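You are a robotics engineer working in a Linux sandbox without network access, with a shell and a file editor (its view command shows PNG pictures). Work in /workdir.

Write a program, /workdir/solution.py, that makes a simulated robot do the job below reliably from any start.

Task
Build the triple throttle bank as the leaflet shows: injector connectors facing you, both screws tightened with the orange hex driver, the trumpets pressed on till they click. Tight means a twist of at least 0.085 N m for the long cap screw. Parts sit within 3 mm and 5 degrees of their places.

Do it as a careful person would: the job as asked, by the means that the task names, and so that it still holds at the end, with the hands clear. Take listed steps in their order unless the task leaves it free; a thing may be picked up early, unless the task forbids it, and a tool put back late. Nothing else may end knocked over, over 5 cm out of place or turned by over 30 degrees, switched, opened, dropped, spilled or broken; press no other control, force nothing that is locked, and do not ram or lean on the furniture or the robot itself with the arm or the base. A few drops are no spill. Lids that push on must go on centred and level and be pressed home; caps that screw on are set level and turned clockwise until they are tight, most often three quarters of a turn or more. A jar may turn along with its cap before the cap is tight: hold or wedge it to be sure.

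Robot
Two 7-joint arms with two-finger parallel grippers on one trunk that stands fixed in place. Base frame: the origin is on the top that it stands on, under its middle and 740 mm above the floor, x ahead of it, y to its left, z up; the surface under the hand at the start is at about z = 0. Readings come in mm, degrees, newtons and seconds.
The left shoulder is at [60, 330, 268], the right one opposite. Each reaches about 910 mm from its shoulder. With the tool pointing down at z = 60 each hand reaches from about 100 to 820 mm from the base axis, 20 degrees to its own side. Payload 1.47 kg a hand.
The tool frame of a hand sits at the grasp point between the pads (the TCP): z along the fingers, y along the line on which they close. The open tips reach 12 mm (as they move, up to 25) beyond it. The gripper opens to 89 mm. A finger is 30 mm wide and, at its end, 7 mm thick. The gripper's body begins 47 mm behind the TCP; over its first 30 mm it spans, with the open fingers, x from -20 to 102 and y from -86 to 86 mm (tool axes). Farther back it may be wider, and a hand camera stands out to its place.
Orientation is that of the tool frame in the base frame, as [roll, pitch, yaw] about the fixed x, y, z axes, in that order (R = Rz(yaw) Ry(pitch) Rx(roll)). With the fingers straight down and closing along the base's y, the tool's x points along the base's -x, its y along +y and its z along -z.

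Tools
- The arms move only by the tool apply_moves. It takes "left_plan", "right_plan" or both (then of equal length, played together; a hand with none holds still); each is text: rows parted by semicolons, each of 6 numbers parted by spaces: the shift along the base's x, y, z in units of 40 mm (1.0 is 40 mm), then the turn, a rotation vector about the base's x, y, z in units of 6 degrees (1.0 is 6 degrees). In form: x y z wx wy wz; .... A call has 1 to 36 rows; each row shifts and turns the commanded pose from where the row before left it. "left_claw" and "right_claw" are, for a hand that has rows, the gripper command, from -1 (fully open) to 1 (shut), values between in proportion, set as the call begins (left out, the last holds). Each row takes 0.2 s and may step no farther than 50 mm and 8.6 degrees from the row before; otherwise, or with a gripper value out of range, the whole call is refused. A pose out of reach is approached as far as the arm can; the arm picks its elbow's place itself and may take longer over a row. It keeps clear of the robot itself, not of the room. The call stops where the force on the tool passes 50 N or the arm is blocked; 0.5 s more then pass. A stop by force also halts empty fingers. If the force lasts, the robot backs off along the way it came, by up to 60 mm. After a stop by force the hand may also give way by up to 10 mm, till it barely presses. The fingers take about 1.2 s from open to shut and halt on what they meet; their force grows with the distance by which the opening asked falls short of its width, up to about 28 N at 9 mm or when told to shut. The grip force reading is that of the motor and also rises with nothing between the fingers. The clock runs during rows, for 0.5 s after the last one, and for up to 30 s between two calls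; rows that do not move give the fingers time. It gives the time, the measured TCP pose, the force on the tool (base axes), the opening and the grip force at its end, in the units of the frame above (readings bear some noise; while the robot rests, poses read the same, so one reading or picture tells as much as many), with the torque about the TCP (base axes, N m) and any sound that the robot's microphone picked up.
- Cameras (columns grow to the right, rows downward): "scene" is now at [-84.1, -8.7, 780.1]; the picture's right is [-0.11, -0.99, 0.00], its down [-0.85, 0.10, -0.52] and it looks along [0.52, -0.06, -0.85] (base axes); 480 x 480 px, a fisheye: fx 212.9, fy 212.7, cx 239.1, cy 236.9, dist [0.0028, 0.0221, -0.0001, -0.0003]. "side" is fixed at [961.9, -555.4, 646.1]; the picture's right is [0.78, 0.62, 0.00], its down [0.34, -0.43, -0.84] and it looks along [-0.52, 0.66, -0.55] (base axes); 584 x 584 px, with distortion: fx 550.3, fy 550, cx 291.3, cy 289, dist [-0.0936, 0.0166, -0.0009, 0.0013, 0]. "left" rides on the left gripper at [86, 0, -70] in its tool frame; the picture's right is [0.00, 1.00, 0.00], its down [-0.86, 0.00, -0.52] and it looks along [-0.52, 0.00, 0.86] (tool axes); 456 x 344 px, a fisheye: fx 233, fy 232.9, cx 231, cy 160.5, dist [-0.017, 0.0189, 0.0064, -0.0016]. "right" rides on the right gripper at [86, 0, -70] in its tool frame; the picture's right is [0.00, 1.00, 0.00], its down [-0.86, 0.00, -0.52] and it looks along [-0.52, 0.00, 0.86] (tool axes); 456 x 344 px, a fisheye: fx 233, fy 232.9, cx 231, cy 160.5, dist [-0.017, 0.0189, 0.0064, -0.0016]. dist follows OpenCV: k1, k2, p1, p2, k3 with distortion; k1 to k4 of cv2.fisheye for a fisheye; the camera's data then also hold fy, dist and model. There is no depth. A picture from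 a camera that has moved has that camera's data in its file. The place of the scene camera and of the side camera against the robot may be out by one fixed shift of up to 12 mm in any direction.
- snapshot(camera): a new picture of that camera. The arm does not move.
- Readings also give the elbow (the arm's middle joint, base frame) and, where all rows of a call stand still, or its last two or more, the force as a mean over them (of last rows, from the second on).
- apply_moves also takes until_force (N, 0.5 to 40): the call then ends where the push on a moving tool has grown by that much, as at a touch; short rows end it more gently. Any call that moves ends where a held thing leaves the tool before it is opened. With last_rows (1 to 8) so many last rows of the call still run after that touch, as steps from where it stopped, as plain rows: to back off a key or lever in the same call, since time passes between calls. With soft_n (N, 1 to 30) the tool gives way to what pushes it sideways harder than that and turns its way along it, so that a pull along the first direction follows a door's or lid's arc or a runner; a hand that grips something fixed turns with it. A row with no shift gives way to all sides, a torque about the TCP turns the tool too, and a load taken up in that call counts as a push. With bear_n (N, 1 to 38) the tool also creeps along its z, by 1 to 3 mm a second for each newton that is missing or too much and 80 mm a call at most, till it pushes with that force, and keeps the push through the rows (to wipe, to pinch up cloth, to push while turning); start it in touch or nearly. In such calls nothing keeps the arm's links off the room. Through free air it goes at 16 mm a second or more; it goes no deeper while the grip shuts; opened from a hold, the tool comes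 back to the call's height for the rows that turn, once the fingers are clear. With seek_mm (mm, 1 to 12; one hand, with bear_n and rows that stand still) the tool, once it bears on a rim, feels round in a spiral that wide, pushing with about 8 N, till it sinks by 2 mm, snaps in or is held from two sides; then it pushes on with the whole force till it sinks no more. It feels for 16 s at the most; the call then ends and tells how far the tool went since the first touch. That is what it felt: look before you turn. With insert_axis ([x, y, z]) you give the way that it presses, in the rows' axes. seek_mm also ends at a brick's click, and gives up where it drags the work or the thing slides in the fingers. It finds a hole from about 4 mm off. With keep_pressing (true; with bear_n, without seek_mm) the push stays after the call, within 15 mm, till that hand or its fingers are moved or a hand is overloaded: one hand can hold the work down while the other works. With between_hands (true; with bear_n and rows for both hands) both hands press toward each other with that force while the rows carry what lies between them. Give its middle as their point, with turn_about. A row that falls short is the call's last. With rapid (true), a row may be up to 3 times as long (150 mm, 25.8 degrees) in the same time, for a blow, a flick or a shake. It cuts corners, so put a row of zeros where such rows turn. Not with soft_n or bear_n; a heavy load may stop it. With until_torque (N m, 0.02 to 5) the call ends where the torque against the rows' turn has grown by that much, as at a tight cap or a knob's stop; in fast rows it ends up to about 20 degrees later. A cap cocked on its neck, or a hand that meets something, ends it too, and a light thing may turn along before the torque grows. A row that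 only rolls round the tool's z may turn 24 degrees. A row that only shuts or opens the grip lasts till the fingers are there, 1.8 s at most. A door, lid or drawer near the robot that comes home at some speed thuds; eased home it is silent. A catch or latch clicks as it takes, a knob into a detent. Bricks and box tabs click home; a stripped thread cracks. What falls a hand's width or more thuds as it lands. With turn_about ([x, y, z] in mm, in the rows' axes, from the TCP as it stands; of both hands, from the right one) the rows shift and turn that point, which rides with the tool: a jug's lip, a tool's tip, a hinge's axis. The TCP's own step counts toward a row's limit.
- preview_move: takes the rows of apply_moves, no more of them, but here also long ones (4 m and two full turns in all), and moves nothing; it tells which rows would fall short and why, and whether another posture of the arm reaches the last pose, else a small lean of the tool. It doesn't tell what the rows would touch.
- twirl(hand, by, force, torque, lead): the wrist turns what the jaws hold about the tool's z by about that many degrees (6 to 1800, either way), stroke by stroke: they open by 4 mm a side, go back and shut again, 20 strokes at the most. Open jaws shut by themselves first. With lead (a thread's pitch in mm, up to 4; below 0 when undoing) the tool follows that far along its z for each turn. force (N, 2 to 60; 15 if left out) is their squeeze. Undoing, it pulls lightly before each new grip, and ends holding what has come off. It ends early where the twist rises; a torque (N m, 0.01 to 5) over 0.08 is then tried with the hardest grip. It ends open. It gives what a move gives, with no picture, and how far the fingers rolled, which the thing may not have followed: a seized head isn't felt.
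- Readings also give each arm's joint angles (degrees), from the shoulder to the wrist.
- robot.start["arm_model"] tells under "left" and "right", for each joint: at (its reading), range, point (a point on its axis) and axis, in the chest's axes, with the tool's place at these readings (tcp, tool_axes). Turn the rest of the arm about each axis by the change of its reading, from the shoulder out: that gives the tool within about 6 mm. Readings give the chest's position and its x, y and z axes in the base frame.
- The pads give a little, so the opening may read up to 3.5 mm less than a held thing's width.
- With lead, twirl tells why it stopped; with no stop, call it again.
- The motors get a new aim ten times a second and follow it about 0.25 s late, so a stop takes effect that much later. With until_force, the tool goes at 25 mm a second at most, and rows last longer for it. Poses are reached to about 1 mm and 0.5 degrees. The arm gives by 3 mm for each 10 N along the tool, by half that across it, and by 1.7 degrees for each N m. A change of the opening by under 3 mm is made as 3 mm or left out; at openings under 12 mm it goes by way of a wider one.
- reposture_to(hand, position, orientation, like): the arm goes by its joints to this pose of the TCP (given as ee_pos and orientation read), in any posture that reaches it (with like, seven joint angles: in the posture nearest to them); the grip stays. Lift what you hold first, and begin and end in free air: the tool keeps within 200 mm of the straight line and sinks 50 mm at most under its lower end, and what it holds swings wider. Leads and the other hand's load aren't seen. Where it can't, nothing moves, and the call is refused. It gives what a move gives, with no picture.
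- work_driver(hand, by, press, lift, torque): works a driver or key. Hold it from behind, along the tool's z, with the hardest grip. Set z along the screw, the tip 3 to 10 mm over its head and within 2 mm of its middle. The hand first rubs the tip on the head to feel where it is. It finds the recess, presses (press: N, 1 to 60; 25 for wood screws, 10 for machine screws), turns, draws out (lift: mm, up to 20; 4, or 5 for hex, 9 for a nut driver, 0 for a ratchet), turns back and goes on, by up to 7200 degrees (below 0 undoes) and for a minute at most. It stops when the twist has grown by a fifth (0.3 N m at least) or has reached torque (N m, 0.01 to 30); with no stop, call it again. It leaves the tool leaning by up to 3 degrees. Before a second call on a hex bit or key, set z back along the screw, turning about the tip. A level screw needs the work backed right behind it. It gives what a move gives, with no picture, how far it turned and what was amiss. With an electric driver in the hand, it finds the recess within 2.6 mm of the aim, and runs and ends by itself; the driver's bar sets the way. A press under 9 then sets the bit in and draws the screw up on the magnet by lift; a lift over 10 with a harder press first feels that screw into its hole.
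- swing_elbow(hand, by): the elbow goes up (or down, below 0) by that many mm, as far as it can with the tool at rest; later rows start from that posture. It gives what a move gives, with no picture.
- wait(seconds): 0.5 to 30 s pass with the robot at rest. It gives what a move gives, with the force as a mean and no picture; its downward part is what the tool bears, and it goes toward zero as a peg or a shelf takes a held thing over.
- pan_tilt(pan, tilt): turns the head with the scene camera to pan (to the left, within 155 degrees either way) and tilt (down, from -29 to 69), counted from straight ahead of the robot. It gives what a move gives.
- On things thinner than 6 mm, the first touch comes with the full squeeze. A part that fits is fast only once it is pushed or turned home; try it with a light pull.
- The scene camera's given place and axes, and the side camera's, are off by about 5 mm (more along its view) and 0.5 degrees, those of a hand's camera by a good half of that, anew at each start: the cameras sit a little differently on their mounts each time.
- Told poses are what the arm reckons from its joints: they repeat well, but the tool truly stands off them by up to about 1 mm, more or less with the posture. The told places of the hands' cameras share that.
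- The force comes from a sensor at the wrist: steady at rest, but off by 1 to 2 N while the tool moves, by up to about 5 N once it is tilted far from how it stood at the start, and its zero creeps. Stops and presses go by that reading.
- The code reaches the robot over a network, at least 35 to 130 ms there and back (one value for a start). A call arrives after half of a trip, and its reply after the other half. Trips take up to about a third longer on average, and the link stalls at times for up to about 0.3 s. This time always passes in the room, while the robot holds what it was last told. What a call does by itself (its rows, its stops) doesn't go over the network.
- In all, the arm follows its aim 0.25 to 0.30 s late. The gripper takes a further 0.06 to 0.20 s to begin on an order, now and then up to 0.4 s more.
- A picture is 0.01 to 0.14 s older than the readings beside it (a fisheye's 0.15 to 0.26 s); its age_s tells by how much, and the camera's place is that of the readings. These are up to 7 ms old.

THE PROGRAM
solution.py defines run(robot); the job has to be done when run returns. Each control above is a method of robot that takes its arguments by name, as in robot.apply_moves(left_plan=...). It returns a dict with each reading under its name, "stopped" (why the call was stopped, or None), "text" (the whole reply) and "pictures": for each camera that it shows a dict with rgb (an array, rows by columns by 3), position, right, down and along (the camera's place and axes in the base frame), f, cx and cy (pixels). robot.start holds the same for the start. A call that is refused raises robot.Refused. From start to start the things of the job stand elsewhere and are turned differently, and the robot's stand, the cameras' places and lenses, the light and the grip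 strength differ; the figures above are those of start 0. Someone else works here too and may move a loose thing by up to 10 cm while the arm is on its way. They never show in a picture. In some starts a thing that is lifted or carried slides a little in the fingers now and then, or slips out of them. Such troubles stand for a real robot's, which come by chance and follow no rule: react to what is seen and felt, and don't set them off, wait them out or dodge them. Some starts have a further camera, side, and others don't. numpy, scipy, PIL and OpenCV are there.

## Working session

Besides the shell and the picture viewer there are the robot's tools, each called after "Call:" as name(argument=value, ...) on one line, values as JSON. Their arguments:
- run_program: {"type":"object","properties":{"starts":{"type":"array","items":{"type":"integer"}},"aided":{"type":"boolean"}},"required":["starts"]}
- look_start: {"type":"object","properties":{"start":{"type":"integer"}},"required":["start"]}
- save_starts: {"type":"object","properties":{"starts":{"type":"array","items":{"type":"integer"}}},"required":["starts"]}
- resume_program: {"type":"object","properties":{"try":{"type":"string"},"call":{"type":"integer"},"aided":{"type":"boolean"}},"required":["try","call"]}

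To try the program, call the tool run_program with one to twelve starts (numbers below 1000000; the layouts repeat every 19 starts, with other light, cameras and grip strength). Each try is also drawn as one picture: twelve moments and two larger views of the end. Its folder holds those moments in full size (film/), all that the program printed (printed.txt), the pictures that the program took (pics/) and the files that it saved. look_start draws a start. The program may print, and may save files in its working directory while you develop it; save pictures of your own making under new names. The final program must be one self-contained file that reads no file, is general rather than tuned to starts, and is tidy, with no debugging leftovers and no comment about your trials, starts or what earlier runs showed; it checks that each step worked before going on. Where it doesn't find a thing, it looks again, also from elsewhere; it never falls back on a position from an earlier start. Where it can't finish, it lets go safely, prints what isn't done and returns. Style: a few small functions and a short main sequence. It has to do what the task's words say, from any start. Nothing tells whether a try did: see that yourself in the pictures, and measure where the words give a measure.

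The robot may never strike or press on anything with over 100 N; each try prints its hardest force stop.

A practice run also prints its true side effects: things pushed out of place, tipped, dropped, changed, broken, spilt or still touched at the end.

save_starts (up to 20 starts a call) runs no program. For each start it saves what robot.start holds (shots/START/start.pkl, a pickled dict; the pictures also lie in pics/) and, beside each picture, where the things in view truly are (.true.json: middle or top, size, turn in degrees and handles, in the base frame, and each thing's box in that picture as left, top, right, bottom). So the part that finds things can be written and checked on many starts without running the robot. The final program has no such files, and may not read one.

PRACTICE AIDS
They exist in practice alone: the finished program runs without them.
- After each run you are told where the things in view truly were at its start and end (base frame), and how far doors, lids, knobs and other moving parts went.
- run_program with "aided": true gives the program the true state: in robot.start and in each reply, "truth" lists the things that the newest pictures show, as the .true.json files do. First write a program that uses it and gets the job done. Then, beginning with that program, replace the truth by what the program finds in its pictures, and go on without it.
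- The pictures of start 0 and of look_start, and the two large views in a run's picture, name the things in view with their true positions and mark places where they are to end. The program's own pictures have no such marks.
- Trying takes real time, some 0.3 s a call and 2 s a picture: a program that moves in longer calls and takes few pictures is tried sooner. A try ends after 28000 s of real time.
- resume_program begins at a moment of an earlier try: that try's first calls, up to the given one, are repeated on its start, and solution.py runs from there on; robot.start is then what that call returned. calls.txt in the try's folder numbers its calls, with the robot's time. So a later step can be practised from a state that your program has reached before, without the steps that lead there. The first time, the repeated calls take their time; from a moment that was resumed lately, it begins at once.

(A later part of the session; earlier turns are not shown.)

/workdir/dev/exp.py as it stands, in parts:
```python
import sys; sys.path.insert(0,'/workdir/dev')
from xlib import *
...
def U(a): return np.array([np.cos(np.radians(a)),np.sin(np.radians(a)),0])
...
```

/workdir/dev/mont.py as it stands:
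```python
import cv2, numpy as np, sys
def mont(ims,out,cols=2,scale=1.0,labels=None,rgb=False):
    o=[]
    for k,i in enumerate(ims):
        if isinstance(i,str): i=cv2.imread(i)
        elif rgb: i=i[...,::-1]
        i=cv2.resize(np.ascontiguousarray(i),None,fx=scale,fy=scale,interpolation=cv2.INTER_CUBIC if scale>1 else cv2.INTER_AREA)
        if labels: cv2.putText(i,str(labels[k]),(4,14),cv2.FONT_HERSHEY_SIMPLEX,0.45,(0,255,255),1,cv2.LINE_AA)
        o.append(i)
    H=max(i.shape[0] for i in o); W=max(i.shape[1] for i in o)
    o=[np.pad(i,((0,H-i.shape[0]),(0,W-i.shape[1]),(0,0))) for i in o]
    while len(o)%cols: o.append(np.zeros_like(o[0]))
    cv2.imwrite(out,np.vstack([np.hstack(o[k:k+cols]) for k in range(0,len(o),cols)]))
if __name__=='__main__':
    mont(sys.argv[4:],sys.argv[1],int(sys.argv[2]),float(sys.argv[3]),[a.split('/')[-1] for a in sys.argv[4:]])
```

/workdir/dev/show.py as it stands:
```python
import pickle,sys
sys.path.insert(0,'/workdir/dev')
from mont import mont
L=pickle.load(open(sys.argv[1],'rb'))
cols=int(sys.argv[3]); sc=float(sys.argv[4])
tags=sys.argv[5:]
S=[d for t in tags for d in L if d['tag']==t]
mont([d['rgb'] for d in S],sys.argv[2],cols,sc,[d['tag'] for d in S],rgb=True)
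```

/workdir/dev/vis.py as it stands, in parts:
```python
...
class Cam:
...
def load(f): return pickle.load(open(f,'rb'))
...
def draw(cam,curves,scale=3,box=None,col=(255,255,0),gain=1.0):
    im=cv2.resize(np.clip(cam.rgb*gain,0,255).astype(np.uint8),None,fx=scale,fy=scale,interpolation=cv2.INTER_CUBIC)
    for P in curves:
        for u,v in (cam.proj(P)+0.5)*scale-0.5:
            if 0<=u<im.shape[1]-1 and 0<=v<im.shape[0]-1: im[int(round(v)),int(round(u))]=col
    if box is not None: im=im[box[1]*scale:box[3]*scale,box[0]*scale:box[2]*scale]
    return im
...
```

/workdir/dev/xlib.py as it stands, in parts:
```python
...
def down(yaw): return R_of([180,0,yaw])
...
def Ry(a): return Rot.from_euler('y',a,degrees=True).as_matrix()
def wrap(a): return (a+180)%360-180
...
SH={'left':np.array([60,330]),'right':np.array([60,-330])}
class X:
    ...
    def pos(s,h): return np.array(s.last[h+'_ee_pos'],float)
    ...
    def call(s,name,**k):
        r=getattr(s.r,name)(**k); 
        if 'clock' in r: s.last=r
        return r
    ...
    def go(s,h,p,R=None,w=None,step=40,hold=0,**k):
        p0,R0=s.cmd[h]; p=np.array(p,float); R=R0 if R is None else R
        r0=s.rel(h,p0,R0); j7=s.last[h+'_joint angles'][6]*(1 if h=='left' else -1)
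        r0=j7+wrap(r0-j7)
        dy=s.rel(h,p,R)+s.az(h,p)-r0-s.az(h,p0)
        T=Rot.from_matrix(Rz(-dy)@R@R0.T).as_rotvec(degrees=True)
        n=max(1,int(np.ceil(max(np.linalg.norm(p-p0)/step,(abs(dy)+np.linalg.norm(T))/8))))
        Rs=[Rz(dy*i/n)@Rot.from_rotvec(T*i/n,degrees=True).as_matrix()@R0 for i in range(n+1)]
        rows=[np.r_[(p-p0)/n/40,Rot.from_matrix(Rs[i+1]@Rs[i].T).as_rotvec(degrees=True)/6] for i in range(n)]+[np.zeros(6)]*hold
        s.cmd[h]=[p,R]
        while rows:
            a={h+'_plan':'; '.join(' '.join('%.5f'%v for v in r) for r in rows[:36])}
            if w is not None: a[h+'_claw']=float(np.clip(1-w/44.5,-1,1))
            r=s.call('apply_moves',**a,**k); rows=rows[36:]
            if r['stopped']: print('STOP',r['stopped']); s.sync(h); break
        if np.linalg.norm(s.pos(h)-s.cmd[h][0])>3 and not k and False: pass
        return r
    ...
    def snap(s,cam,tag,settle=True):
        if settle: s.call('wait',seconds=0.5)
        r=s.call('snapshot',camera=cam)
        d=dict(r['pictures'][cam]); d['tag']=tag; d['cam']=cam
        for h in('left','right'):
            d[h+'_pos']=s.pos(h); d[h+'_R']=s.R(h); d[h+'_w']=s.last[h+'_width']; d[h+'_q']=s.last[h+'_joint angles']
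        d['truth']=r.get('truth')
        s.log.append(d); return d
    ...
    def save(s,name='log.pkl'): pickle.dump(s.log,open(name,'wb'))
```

View /workdir/my/a.png

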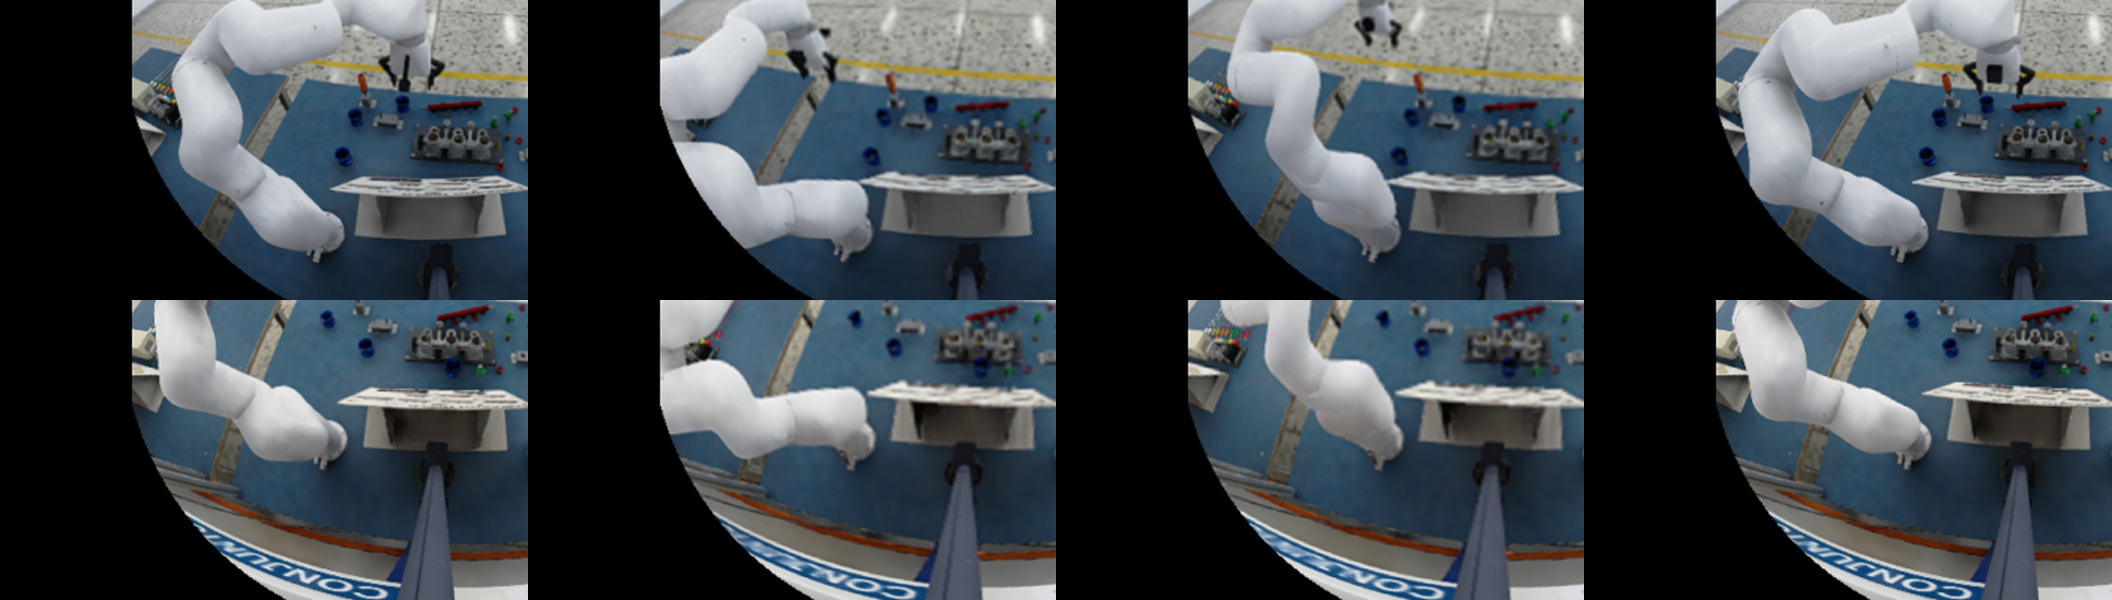

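```bash
cd /workdir
cat > dev/lay.py <<'E'
import json,glob,numpy as np
def things(s):
    out=[]
    for f in glob.glob(f'/workdir/shots/{s}/pics/*.true.json'):
        T=json.load(open(f)); T=T if isinstance(T,list) else T.get('things',T)
        for t in T:
            if not any(o['name']==t['name'] and np.allclose(o['centre'],t['centre'],atol=2) for o in out): out.append(t)
    return out
if __name__=='__main__':
  for s in range(19):
    T=things(s); L=[t for t in T if 'leaflet' in t['name']][0]
    a=np.radians(L['yaw']-90); n=np.array([np.cos(a),np.sin(a)]); u=np.array([-n[1],n[0]])
    o=[]
    for t in T:
        if t is L: continue
        p=np.array(t['centre'][:2]); d=p-L['centre'][:2]
        r=min(np.hypot(p[0]-60,abs(p[1])-330),999)
        if r<270 or (d@n<200 and abs(d@u)<290): o.append(f"{t['name'].split()[-1]}{p.astype(int).tolist()} r{r:.0f} n{d@n:.0f} u{d@u:.0f}")
    print(s,len(T),'; '.join(o))
E
python3 dev/lay.py
python3 -c "
import sys; sys.path.insert(0,'dev')
from lay import *
print([t for t in things(0) if 'leaflet' in t['name'] or 'screw' in t['name'] or 'driver' in t['name']])"
```

```text
0 16 injector[300, -252] r252 n104 u-244; spacer[385, -102] r397 n170 u-85
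1 16 injector[199, -340] r139 n43 u-323; trumpet[333, -104] r354 n173 u-85; trumpet[241, 312] r182 n73 u329
2 16 seal[221, -348] r162 n-40 u-271; trumpet[285, 290] r229 n101 u354
3 16 seal[345, -168] r328 n123 u-226; trumpet[315, 335] r255 n155 u277
4 16 injector[333, -167] r318 n153 u-139; trumpet[372, 252] r322 n177 u281
5 16 injector[281, -400] r232 n66 u-374; seal[351, -201] r318 n150 u-180; spacer[350, -127] r354 n154 u-106; trumpet[289, 310] r230 n124 u334
6 16 seal[334, -172] r316 n155 u-149; injector[235, -394] r186 n41 u-364
7 16 injector[300, -322] r240 n145 u-277; spacer[316, -110] r338 n146 u-64; trumpet[384, 202] r348 n192 u252; trumpet[276, 266] r225 n80 u308; trumpet[267, 416] r224 n60 u457
8 16 seal[332, -153] r325 n152 u-185; trumpet[273, 294] r216 n93 u262
9 16 injector[322, -237] r278 n142 u-176; trumpet[311, 331] r251 n131 u392
10 16 injector[249, -178] r243 n12 u-259; seal[193, -354] r135 n-47 u-434; injector[300, -314] r241 n61 u-396; trumpet[412, 244] r362 n183 u160
11 16 spacer[368, -242] r320 n91 u-282; spacer[238, -402] r192 n-73 u-406; trumpet[283, 325] r223 n146 u288
12 16 spacer[238, -310] r179 n27 u-286; trumpet[371, 221] r330 n197 u235
13 16 injector[323, -315] r263 n157 u-238; seal[305, -433] r266 n167 u-357; trumpet[281, 233] r241 n-7 u287
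14 16 injector[322, -122] r335 n92 u-254; seal[376, -95] r394 n146 u-226; injector[261, -161] r263 n32 u-294; trumpet[415, 388] r360 n177 u257; trumpet[277, 415] r233 n38 u282
15 16 seal[341, -192] r313 n171 u-207; injector[317, -125] r329 n149 u-139; spacer[232, -316] r173 n58 u-327; trumpet[332, -36] r401 n167 u-51
16 16 injector[213, -321] r153 n46 u-277; trumpet[281, 393] r230 n52 u440
17 16 seal[233, -431] r200 n47 u-444; seal[258, -260] r210 n77 u-274; spacer[326, -87] r360 n151 u-103
18 16 injector[268, -324] r208 n66 u-390; spacer[343, 38] r407 n148 u-30; trumpet[266, 402] r218 n77 u336
[{'name': 'long cap screw', 'centre': [490.0, 303.0, 30.0], 'size': [10.0, 10.0, 51.0], 'yaw': 90.0, 'tilt': 0, 'foot_top_z': [4.0, 55.0], 'box': [368, 268, 373, 281]}, {'name': 'long cap screw', 'centre': [490.0, 347.0, 30.0], 'size': [10.0, 10.0, 51.0], 'yaw': 90.0, 'tilt': 0, 'foot_top_z': [4.0, 55.0], 'box': [379, 260, 384, 273]}, {'name': 'triple bank leaflet', 'centre': [227.0, 3.0, 133.0], 'size': [420.0, 193.0, 265.0], 'yaw': 83.0, 'tilt': 0, 'foot_top_z': [0.0, 265.0], 'box': [30, 152, 280, 388]}, {'name': 'large hex driver', 'centre': [570.0, 425.0, 80.0], 'size': [31.0, 27.0, 152.0], 'yaw': 90.0, 'tilt': 0, 'foot_top_z': [4.0, 156.0], 'box': [427, 213, 447, 262]}]
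```

```bash
cd /workdir && python3 dev/show.py runs/009_start0/log.pkl my/a.png 4 1 r380_-420 r560_-420 r560_-100 r400_-100 l380_420 l560_420 l560_100 l400_100
```

```text
(no output)
```

View /workdir/my/a.png

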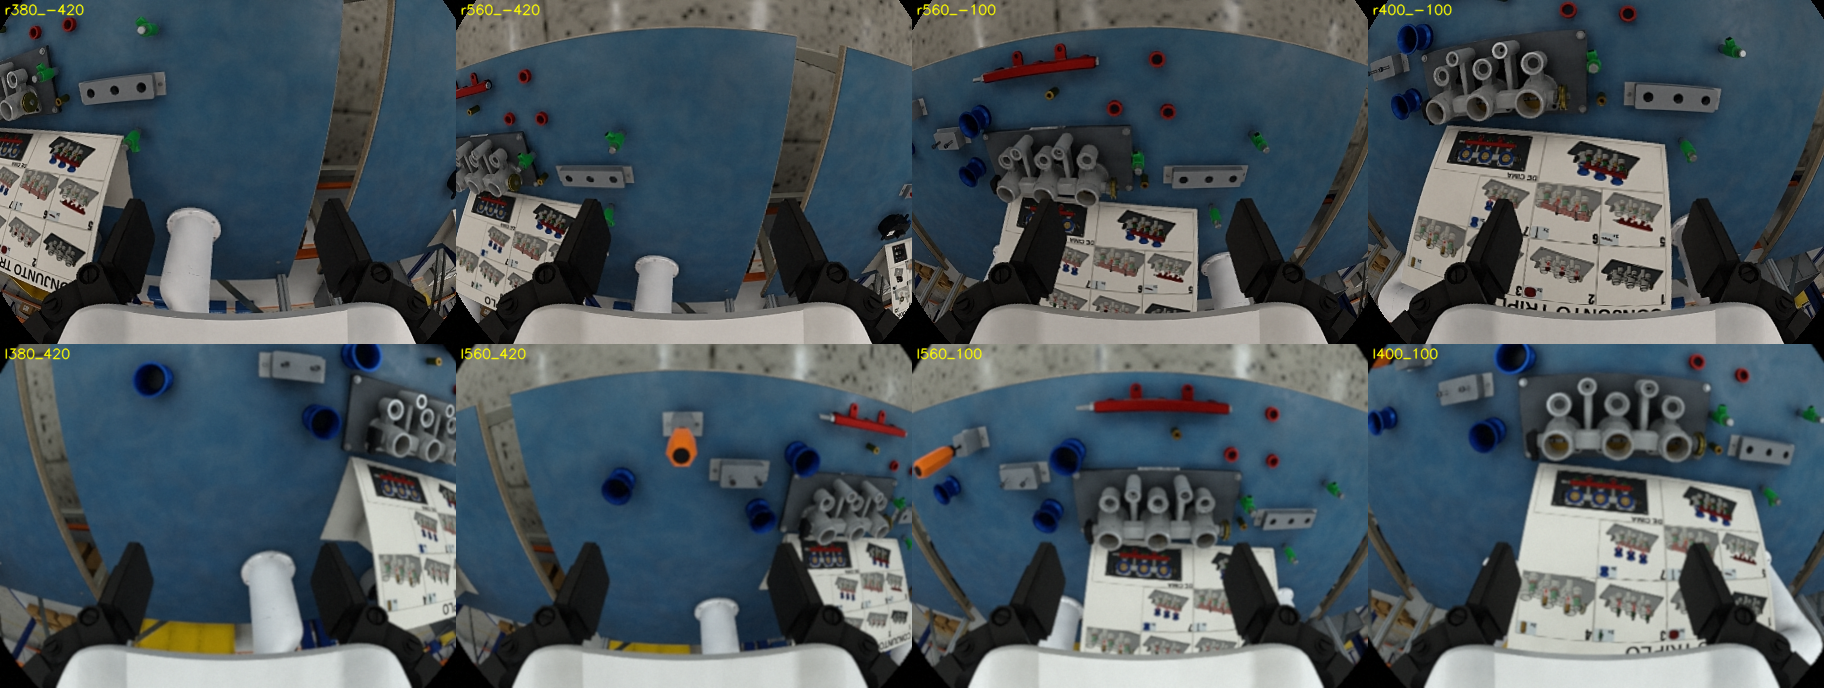

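```bash
cd /workdir && cat > dev/kin.py <<'E'
import numpy as np
from scipy.spatial.transform import Rotation as Rot
class Kin:
    def __init__(s,start,h):
        m=start['arm_model'][h]; C=np.array(start['chest axes']).T; o=np.array(start['chest position'])
        s.at=np.array(m['at']); s.lim=np.array(m['range'])
        s.pt=np.array(m['point'])@C.T+o; s.ax=np.array(m['axis'])@C.T; s.ax/=np.linalg.norm(s.ax,axis=1)[:,None]
        s.tcp=C@m['tcp']+o; s.R0=C@np.array(m['tool_axes']).T
    def fk(s,q):
        Rs=Rot.from_rotvec(s.ax*np.radians(q-s.at)[:,None]).as_matrix()
        R=np.eye(3); t=np.zeros(3); P=[];A=[]
        for r,p,a in zip(Rs,s.pt,s.ax):
            P.append(R@p+t); A.append(R@a); t=t+R@(p-r@p); R=R@r
        return R@s.tcp+t,R@s.R0,np.array(P),np.array(A)
    def ik(s,p,R,q,free=slice(1,7)):
        q=np.array(q,float)
        for _ in range(60):
            p1,R1,P,A=s.fk(q)
            e=np.r_[(p-p1)/300,Rot.from_matrix(R@R1.T).as_rotvec()]
            if np.abs(e).max()<1e-4: return q
            J=np.c_[np.cross(A,p1-P)/300,A][free].T
            d=J.T@np.linalg.solve(J@J.T+1e-4*np.eye(6),e)
            q[free]+=np.degrees(d*min(1,0.4/np.abs(d).max()))
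        return None
E
python3 -c "
import sys,pickle; sys.path.insert(0,'dev')
from kin import *; from xlib import *
S=pickle.load(open('shots/0/start.pkl','rb'))
for h in ('right','left'):
  K=Kin(S,h); p,R,P,A=K.fk(np.zeros(7)); print(h,p,R.round(2).tolist()); print(np.c_[P,A])
K=Kin(S,'right')
for j4 in (120,140,160,170,181):
    p,R,P,A=K.fk(np.array([0,0,0,j4,0,0,0.])); print(j4,P[4]-P[1],np.linalg.norm(P[4]-P[1]))
for r in (300,260,230,200,170,135):
  for z in (20,150,300):
    o=[]
    for tilt in (0,15,30,45):
        q=K.ik(np.array([60+r,-330,z]),down(0)@Ry(-tilt),[0,-20,0,140,0,60,0]); o.append(None if q is None else q[[1,3,5]].round().tolist())
    print(r,z,o)
print(down(0)@Ry(-30))
"
```

```text
right [ -40.91 -330.08 1150.47] [[-1.0, -0.0, 0.0], [0.0, -1.0, 0.0], [0.0, 0.0, 1.0]]
[[  60.03 -330.01  268.1     0.      0.      1.  ]
 [  60.03 -330.01  268.1     0.      1.      0.  ]
 [  60.07 -330.06  561.1     0.     -0.      1.  ]
 [ 112.54 -330.    561.15    0.      1.     -0.  ]
 [  35.12 -330.07  903.69    0.      0.      1.  ]
 [  35.12 -330.07  903.69    0.      1.      0.  ]
 [ -40.87 -330.03 1000.67    0.      0.      1.  ]]
left [ -40.96  329.88 1150.39] [[-1.0, -0.0, -0.0], [0.0, -1.0, -0.0], [-0.0, -0.0, 1.0]]
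[[  60.17  329.99  268.1     0.      0.     -1.  ]
 [  60.17  329.99  268.1     0.      1.      0.  ]
 [  60.22  329.96  561.12   -0.      0.     -1.  ]
 [ 112.69  329.97  561.12    0.      1.      0.  ]
 [  35.18  329.99  903.61   -0.     -0.     -1.  ]
 [  35.18  329.99  903.61    0.      1.      0.  ]
 [ -40.89  329.97 1000.59    0.      0.     -1.  ]]
120 [387.86  -0.16 188.82] 431.38250917887336
140 [331.99  -0.15  80.41] 341.58887957680923
160 [242.41  -0.13  -2.36] 242.41943503852417
170 [188.23  -0.12 -30.85] 190.7370447170104
181 [123.93  -0.1  -50.79] 133.93556333272207
300 20 [[-3.0, 164.0, 20.0], [5.0, 150.0, 40.0], [15.0, 137.0, 58.0], [27.0, 122.0, 75.0]]
300 150 [[-28.0, 157.0, 51.0], [-15.0, 144.0, 66.0], [-1.0, 131.0, 80.0], [12.0, 119.0, 94.0]]
300 300 [[-35.0, 137.0, 79.0], [-22.0, 125.0, 92.0], [-9.0, 114.0, 105.0], [4.0, 104.0, 118.0]]
260 20 [[-10.0, 171.0, 19.0], [-2.0, 158.0, 38.0], [10.0, 145.0, 55.0], [22.0, 131.0, 72.0]]
260 150 [[-38.0, 163.0, 55.0], [-23.0, 151.0, 67.0], [-9.0, 139.0, 79.0], [5.0, 128.0, 92.0]]
260 300 [[-44.0, 142.0, 82.0], [-30.0, 131.0, 94.0], [-17.0, 121.0, 105.0], [-4.0, 113.0, 116.0]]
230 20 [[-17.0, 177.0, 19.0], [-7.0, 164.0, 37.0], [5.0, 151.0, 54.0], [18.0, 138.0, 69.0]]
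230 150 [[-47.0, 168.0, 59.0], [-30.0, 156.0, 69.0], [-15.0, 145.0, 80.0], [-0.0, 134.0, 91.0]]
230 300 [[-51.0, 145.0, 86.0], [-36.0, 135.0, 96.0], [-22.0, 126.0, 106.0], [-10.0, 119.0, 116.0]]
200 20 [[-25.0, 183.0, 22.0], [-12.0, 170.0, 37.0], [1.0, 157.0, 52.0], [14.0, 144.0, 66.0]]
200 150 [[-58.0, 172.0, 65.0], [-38.0, 161.0, 72.0], [-21.0, 151.0, 80.0], [-6.0, 141.0, 90.0]]
200 300 [[-57.0, 148.0, 90.0], [-42.0, 139.0, 98.0], [-29.0, 131.0, 107.0], [-16.0, 124.0, 116.0]]
170 20 [[-37.0, 189.0, 28.0], [-19.0, 176.0, 38.0], [-4.0, 163.0, 51.0], [11.0, 150.0, 64.0]]
170 150 [[-70.0, 176.0, 74.0], [-46.0, 166.0, 76.0], [-28.0, 156.0, 82.0], [-11.0, 146.0, 90.0]]
170 300 [[-64.0, 150.0, 95.0], [-49.0, 142.0, 102.0], [-35.0, 135.0, 109.0], [-22.0, 130.0, 117.0]]
135 20 [[-72.0, 198.0, 53.0], [-29.0, 183.0, 42.0], [-10.0, 170.0, 50.0], [6.0, 157.0, 62.0]]
135 150 [[-86.0, 180.0, 86.0], [-58.0, 171.0, 82.0], [-37.0, 162.0, 85.0], [-19.0, 153.0, 91.0]]
135 300 [[-72.0, 152.0, 101.0], [-57.0, 145.0, 106.0], [-42.0, 140.0, 112.0], [-29.0, 135.0, 119.0]]
[[ 0.87  0.   -0.5 ]
 [-0.   -1.   -0.  ]
 [-0.5   0.   -0.87]]
```

```bash
cd /workdir && cat > solution.py <<'E'
import sys; sys.path.insert(0,'/workdir/dev')
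from exp import *
from kin import Kin
def run(robot):
    x=X(robot); K={h:Kin(robot.start,h) for h in SH}
    def rep(h,p,R,j1,seed=None):
        q0=np.array(x.last[h+'_joint angles']) if seed is None else np.array(seed,float); q0[0]=j1
        q=K[h].ik(np.array(p,float),R,q0)
        if q is None: print('no ik',p); return
        q[6]=wrap(q[6]); t=x.last['clock']; t0=time.time()
        try: r=x.call('reposture_to',hand=h,position=[float(v) for v in p],orientation=Rot.from_matrix(R).as_euler('xyz',degrees=True).tolist(),like=q.tolist())
        except robot.Refused as e: print('REFUSED',p,q.round(),e); return
        print(h,p,'like',q.round(),'got',np.round(r[h+'_joint angles']),'err',x.pos(h)-p,'dt %.1f real %.1f'%(r['clock']-t,time.time()-t0),r['stopped'])
        x.cmd[h]=[np.array(p,float),R]; return r
    r=rep('left',[400,400,320],down(0),30,[30,-20,-40,120,0,80,0]); print(r['text'][:600])
    x.go('left',[400,400,320]); print(x.pos('left'))
    rep('left',[500,400,320],down(0),30); rep('left',[500,400,320],down(0),50); rep('left',[400,450,320],down(0),30)
    rep('right',[400,-400,300],down(0),0,[0,-20,0,120,0,80,0])
    for r,tilt in ((260,0),(230,0),(200,15),(170,15),(170,30),(135,30),(135,45)):
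        a=-20; p=np.array([60,-330,0])+r*U(a)
        if rep('right',p+[0,0,160],down(a)@Ry(-tilt),a):
            r_=x.call('preview_move',right_plan='0 0 -1 0 0 0;0 0 -1 0 0 0;0 0 -1 0 0 0'); print('  pv',r_['text'][:300])
            x.go('right',p+[0,0,40]); print('  low',x.pos('right')-p,np.round(x.last['right_joint angles'])); x.snap('side',f's{r}_{tilt}',False) 
            x.go('right',p+[0,0,160])
    x.save()
E
```

```text
(no output)
```

Call:
run_program(starts=[0])

```text
start 0: the program ran to its end; ended at 44 s after 41 calls; force stops 0; side effects: none; picture: runs/010_start0/film.png
truly, at the start (base frame, mm): seat seal middle [520.0, -141.0, 6.0], turned 170.0 degrees; rail injector middle [486.0, -298.0, 34.0], turned 125.0 degrees; seat seal middle [526.0, -53.0, 6.0], turned -125.0 degrees; rail injector middle [448.0, -90.0, 34.0], turned 101.0 degrees; seat seal middle [607.0, -121.0, 6.0], turned 161.0 degrees; rail injector middle [300.0, -252.0, 34.0], turned -69.0 degrees; rail spacer middle [560.0, 48.0, 15.0], turned -28.0 degrees; rail spacer middle [385.0, -102.0, 15.0], turned -65.0 degrees; fuel rail middle [617.0, 83.0, 16.0], turned 91.0 degrees; long cap screw middle [490.0, 303.0, 30.0], turned 90.0 degrees; long cap screw middle [490.0, 347.0, 30.0], turned 90.0 degrees; intake trumpet middle [409.0, 280.0, 23.0], turned 95.0 degrees; intake trumpet middle [471.0, 534.0, 23.0], turned 142.0 degrees; intake trumpet middle [527.0, 221.0, 23.0], turned -44.0 degrees; triple bank leaflet middle [227.0, 3.0, 133.0], turned 83.0 degrees; large hex driver middle [570.0, 425.0, 80.0], turned 90.0 degrees
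truly, at the end (base frame, mm): seat seal middle [520.0, -141.0, 6.0], turned 170.0 degrees; rail injector middle [486.0, -298.0, 34.0], turned 125.0 degrees; seat seal middle [526.0, -53.0, 6.0], turned -125.0 degrees; rail injector middle [448.0, -90.0, 34.0], turned 101.0 degrees; seat seal middle [607.0, -121.0, 6.0], turned 161.0 degrees; rail injector middle [300.0, -252.0, 34.0], turned -69.0 degrees; rail spacer middle [560.0, 48.0, 15.0], turned -28.0 degrees; rail spacer middle [385.0, -102.0, 15.0], turned -65.0 degrees; fuel rail middle [617.0, 83.0, 16.0], turned 91.0 degrees; long cap screw middle [490.0, 303.0, 30.0], turned 90.0 degrees; long cap screw middle [490.0, 347.0, 30.0], turned 90.0 degrees; intake trumpet middle [409.0, 280.0, 23.0], turned 95.0 degrees; intake trumpet middle [471.0, 534.0, 23.0], turned 142.0 degrees; intake trumpet middle [527.0, 221.0, 23.0], turned -44.0 degrees; large hex driver middle [570.0, 425.0, 80.0], turned 90.0 degrees; triple bank leaflet middle [227.0, 3.0, 133.0], turned 83.0 degrees
.] got [ 33.  -9. -39. 109.  -6.  78.  -4.] err [-0.8  0.1 -0.1] dt 2.2 real 0.9 None
left [500, 400, 320] like [ 50. -12. -54. 109. -10.  78.  -1.] got [ 46. -11. -50. 109.  -8.  78.  -2.] err [ 0.2 -0.1  0.1] dt 2.0 real 1.1 None
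left [400, 450, 320] like [ 30. -31. -38. 124. -19.  82.  -1.] got [ 30. -31. -38. 124. -19.  82.  -1.] err [ 1.  -0.3 -0.1] dt 2.1 real 0.9 None
right [400, -400, 300] like [  0. -26.  -9. 130.  -4.  76.  -7.] got [ -2. -26.  -8. 130.  -4.  76.  -8.] err [ 0.4  0.  -0.1] dt 3.5 real 1.4 None
right [ 304.32 -418.93  160.  ] like [-20. -39.   0. 162.   0.  57.   0.] got [-20. -39.  -0. 162.  -0.  57.   0.] err [-0.32  0.13 -0.4 ] dt 1.5 real 0.9 None
  pv every row is in reach
  low [-0.32 -0.07 39.5 ] [-19. -16.  -1. 171.  -0.  25.   0.]
right [ 276.13 -408.66  160.  ] like [-20. -48.   0. 167.   0.  62.   0.] got [-19. -40.  -0. 163.  -0.  58.   1.] err [25.67 -4.64 -0.6 ] dt 2.0 real 0.9 stopped (right hand): the arm was blocked (forearm on something outside); the commanded pose is now the measured one
  pv every row is in reach
  low [25.57 -4.64 39.7 ] [-18. -17.  -1. 172.  -1.  26.   1.]
right [ 247.94 -398.4   160.  ] like [-20. -39.   0. 160.   0.  74.   0.] got [-19. -39.  -1. 160.  -1.  74.   1.] err [-0.44 -0.3  -0.2 ] dt 1.2 real 0.6 None
  pv every row is in reach
  low [-0.14  0.1  39.9 ] [-18. -18.  -2. 170.  -1.  43.   1.]
right [ 219.75 -388.14  160.  ] like [-20. -47.   0. 164.   0.  78.   0.] got [-19. -41.   0. 161.   0.  75.   1.] err [22.25 -3.56 -0.3 ] dt 1.9 real 0.8 stopped (right hand): the arm was blocked (forearm on something outside); the commanded pose is now the measured one
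  pv every row is in reach
  low [22.15 -4.16 40.  ] [-19. -19.   0. 171.   0.  44.   1.]
right [ 219.75 -388.14  160.  ] like [-20. -29.   0. 155.   0.  84.   0.] got [-19. -29.  -1. 155.  -0.  84.   0.] err [-0.15  0.04 -0.1 ] dt 1.1 real 0.6 None
  pv every row is in reach
  low [-0.25 -0.36 39.9 ] [-19.  -8.  -2. 162.  -0.  56.   0.]
right [ 186.86 -376.17  160.  ] like [-20. -38.   0. 160.   0.  87.   0.] got [-18. -38.  -2. 160.  -1.  87.   1.] err [-0.26  0.07 -0.3 ] dt 1.2 real 0.5 None
  pv every row is in reach
  low [-1.06 -0.13 40.1 ] [-18. -16.  -2. 169.  -1.  57.   0.]
right [ 186.86 -376.17  160.  ] like [-20. -20.   0. 152.   0.  93.   0.] got [-19. -20.  -1. 152.  -0.  93.   0.] err [ 0.44 -0.03  0.1 ] dt 1.2 real 0.5 None
  pv every row is in reach
  low [-0.36 -0.23 40.  ] [-19.   2.  -1. 157.   0.  66.   0.]
```

```bash
cd /workdir && python3 dev/show.py runs/010_start0/log.pkl my/a.png 3 1 s230_0 s170_15 s135_30; python3 -c "
import cv2,sys,glob
sys.path.insert(0,'dev')
from mont import mont
F=sorted(glob.glob('runs/010_start0/film/*.png')); print(F)
mont([F[6],'shots/3/pics/'+sorted(__import__('os').listdir('shots/3/pics'))[-2]] if 0 else [F[6]],'my/b.png',1,1.5)"; head -5 runs/010_start0/printed.txt | cut -c1-700; ls shots/3/pics
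```

```text
['runs/010_start0/film/00_0s.png', 'runs/010_start0/film/01_7s.png', 'runs/010_start0/film/02_7s.png', 'runs/010_start0/film/03_15s.png', 'runs/010_start0/film/04_21s.png', 'runs/010_start0/film/05_26s.png', 'runs/010_start0/film/06_26s.png', 'runs/010_start0/film/07_32s.png', 'runs/010_start0/film/08_38s.png', 'runs/010_start0/film/09_43s.png', 'runs/010_start0/film/10_43s.png', 'runs/010_start0/film/11_44s.png']
left [400, 400, 320] like [ 30. -32. -32. 126. -16.  82.   4.] got [ 29. -31. -31. 126. -16.  82.   4.] err [-0.2  0.1 -0.1] dt 4.0 real 1.7 None
clock: 4.0
left_ee_pos: [399.8, 400.1, 319.9]
left_orientation: [179.9, 0.1, -0.1]
left_contact_force: [-0.1, -0.3, 0.2]
000_left.json
000_left.png
000_left.true.json
000_right.json
000_right.png
000_right.true.json
000_scene.json
000_scene.png
000_scene.true.json
000_side.json
000_side.png
000_side.true.json
```

View /workdir/my/a.png

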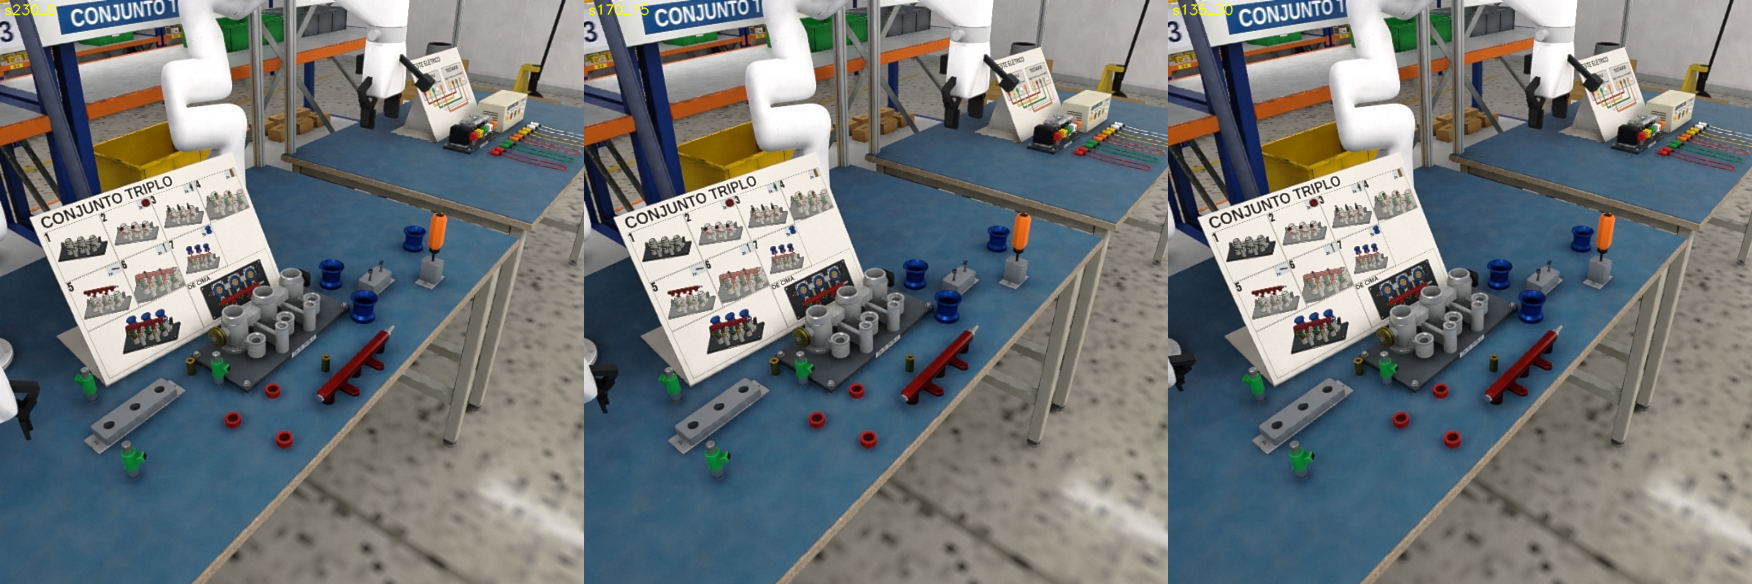

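```bash
cd /workdir
python3 -c "
import sys,pickle; sys.path.insert(0,'dev')
from vis import *; from xlib import *
from mont import mont
S=pickle.load(open('shots/0/start.pkl','rb'))
c=Cam(S['pictures']['side'])
def ray(uv):
    p=cv2.undistortPoints(np.array([[uv]],float),np.array([[c.f,0,c.cx],[0,c.fy,c.cy],[0,0,1]]),c.k)[0,0]; return c.M@np.r_[p,1]
a=np.radians(-7); n=np.array([np.cos(a),np.sin(a),0]); u=np.array([-n[1],n[0],0]); o=np.array([227,3,0])
for nm,uv,z in (('tl',(30,214),265),('tr',(232,152),265),('bl',(105,385),0),('back',(56,338),0)):
    d=ray(uv); P=c.p+d*(z-c.p[2])/d[2]-o; print(nm,P@n,P@u)
for s in range(19):
    S=pickle.load(open(f'shots/{s}/start.pkl','rb')); print(S['left_elbow'][0],S['right_elbow'][0],end=' | ')
L=load('runs/009_start0/log.pkl'); ims=[]
def line(a,b): return np.linspace(a,b,200)
q=[o+n*a+u*b+[0,0,z] for a,b,z in ((96,-210,0),(96,210,0),(-27,210,265),(-27,-210,265))]
cur=[line(q[i],q[(i+1)%4]) for i in range(4)]+[line(o+n*-96+u*s*210,o+n*96+u*s*210) for s in(-1,1)]
for i in (0,3,4,7): ims.append(draw(Cam(L[i]),cur,2))
mont(ims,'my/a.png',2,1,rgb=True)
"
```

```text
tl -74.50950301004693 -205.02590241219266
tr -63.53889904700163 215.45306678158516
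bl 87.62768192460278 -210.6440109763473
back -96.08007822270453 -214.78982794675437
-31.1 58.0 | 39.9 70.0 | 35.0 77.0 | 75.2 97.0 | 32.0 38.1 | 47.9 88.1 | 131.9 31.9 | 76.1 67.7 | 94.0 74.1 | 39.9 16.8 | 39.0 35.0 | 43.0 50.0 | 36.1 79.2 | 37.1 2.1 | 82.2 29.1 | 45.9 43.0 | 80.0 25.0 | 51.1 31.9 | 87.9 42.1 | 
```

View /workdir/my/a.png

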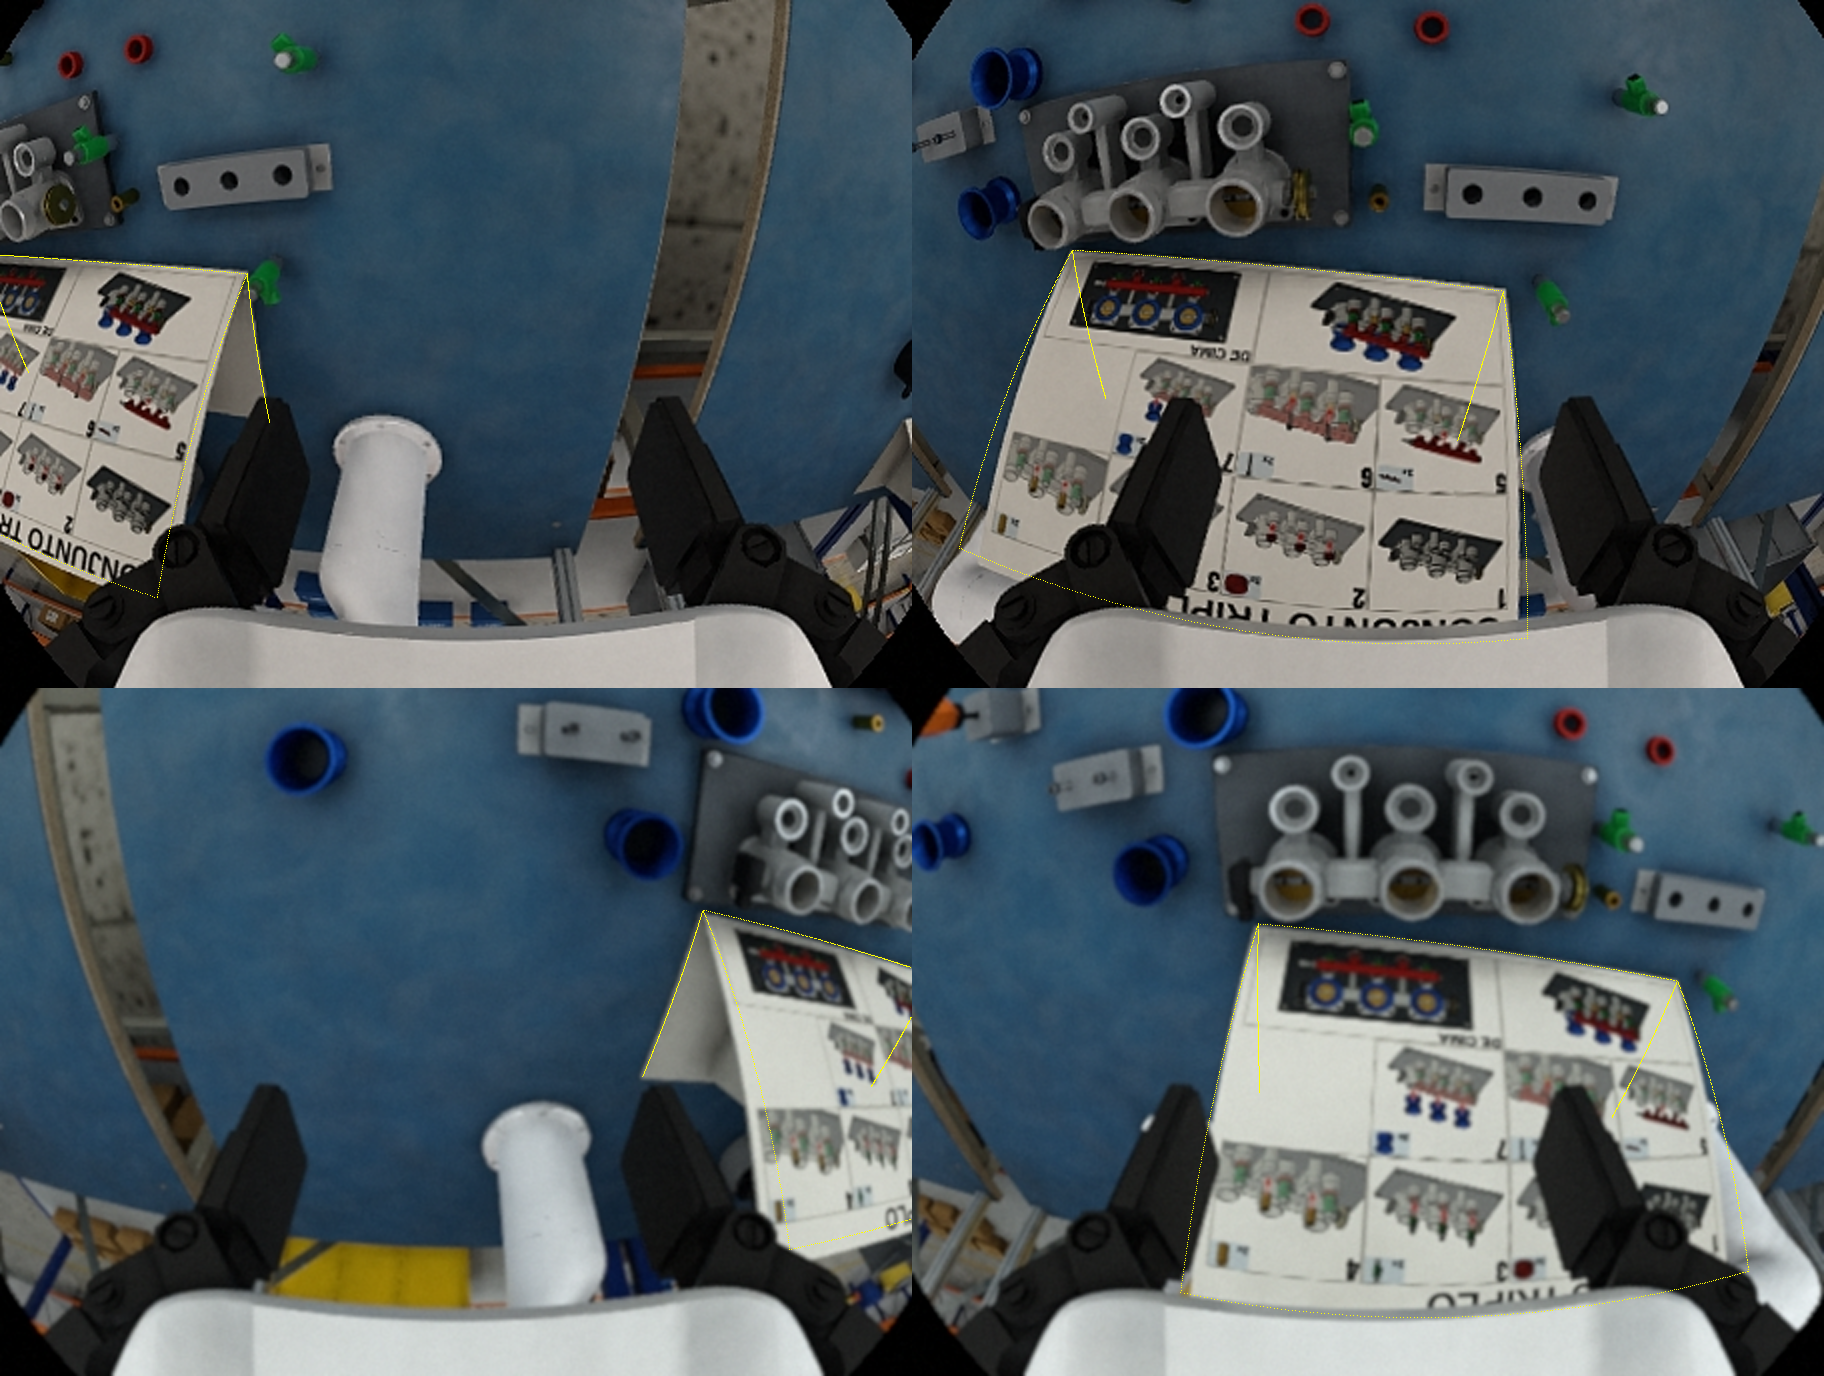

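```bash
cd /workdir && python3 -c "
import sys,pickle; sys.path.insert(0,'dev')
from vis import *
L=load('runs/003_start0/log.pkl'); print([(d['tag'],d['cam'][0]) for d in L])
L=load('runs/008_start4/log.pkl'); print([(d['tag'],d['cam'][0]) for d in L])
"
```

```text
[('body_180', 'r'), ('body_135', 'r'), ('body_90', 'r'), ('body_45', 'r'), ('body_0', 'r'), ('body_-45', 'r'), ('body_-90', 'r'), ('body_-45', 'r'), ('body_0', 'r'), ('bodyn_0', 'r'), ('bodyn_75', 'r'), ('bodyn_150', 'r'), ('bodyt_150', 'r'), ('bodyt_75', 'r'), ('bodyt_0', 'r'), ('inj_-55', 'r'), ('inj_35', 'r'), ('inj_125', 'r'), ('seal0', 'r'), ('seal1', 'r'), ('rail0', 'r'), ('rail1', 'r'), ('spacer', 'r'), ('bodyL_180', 'l'), ('bodyL_240', 'l'), ('bodyL_300', 'l'), ('bodyL_0', 'l'), ('bodyL_60', 'l'), ('screw0', 'l'), ('screw1', 'l'), ('driver', 'l'), ('trumpet', 'l'), ('trumpet1', 'l'), ('driver1', 'l')]
[('sp0', 'r'), ('sp0b', 'r'), ('sp1', 'r'), ('sp1b', 'r'), ('rail0', 'r'), ('rail1', 'r'), ('rail2', 'r'), ('rail3', 'r')]
```

```bash
cd /workdir && python3 dev/show.py runs/003_start0/log.pkl my/a.png 4 1.05 screw0 screw1 driver driver1 trumpet trumpet1 spacer inj_35 seal0 rail0 rail1 inj_125; python3 dev/show.py runs/008_start4/log.pkl my/b.png 4 1.05 sp0 sp0b rail0 rail2
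```

```text
(no output)
```

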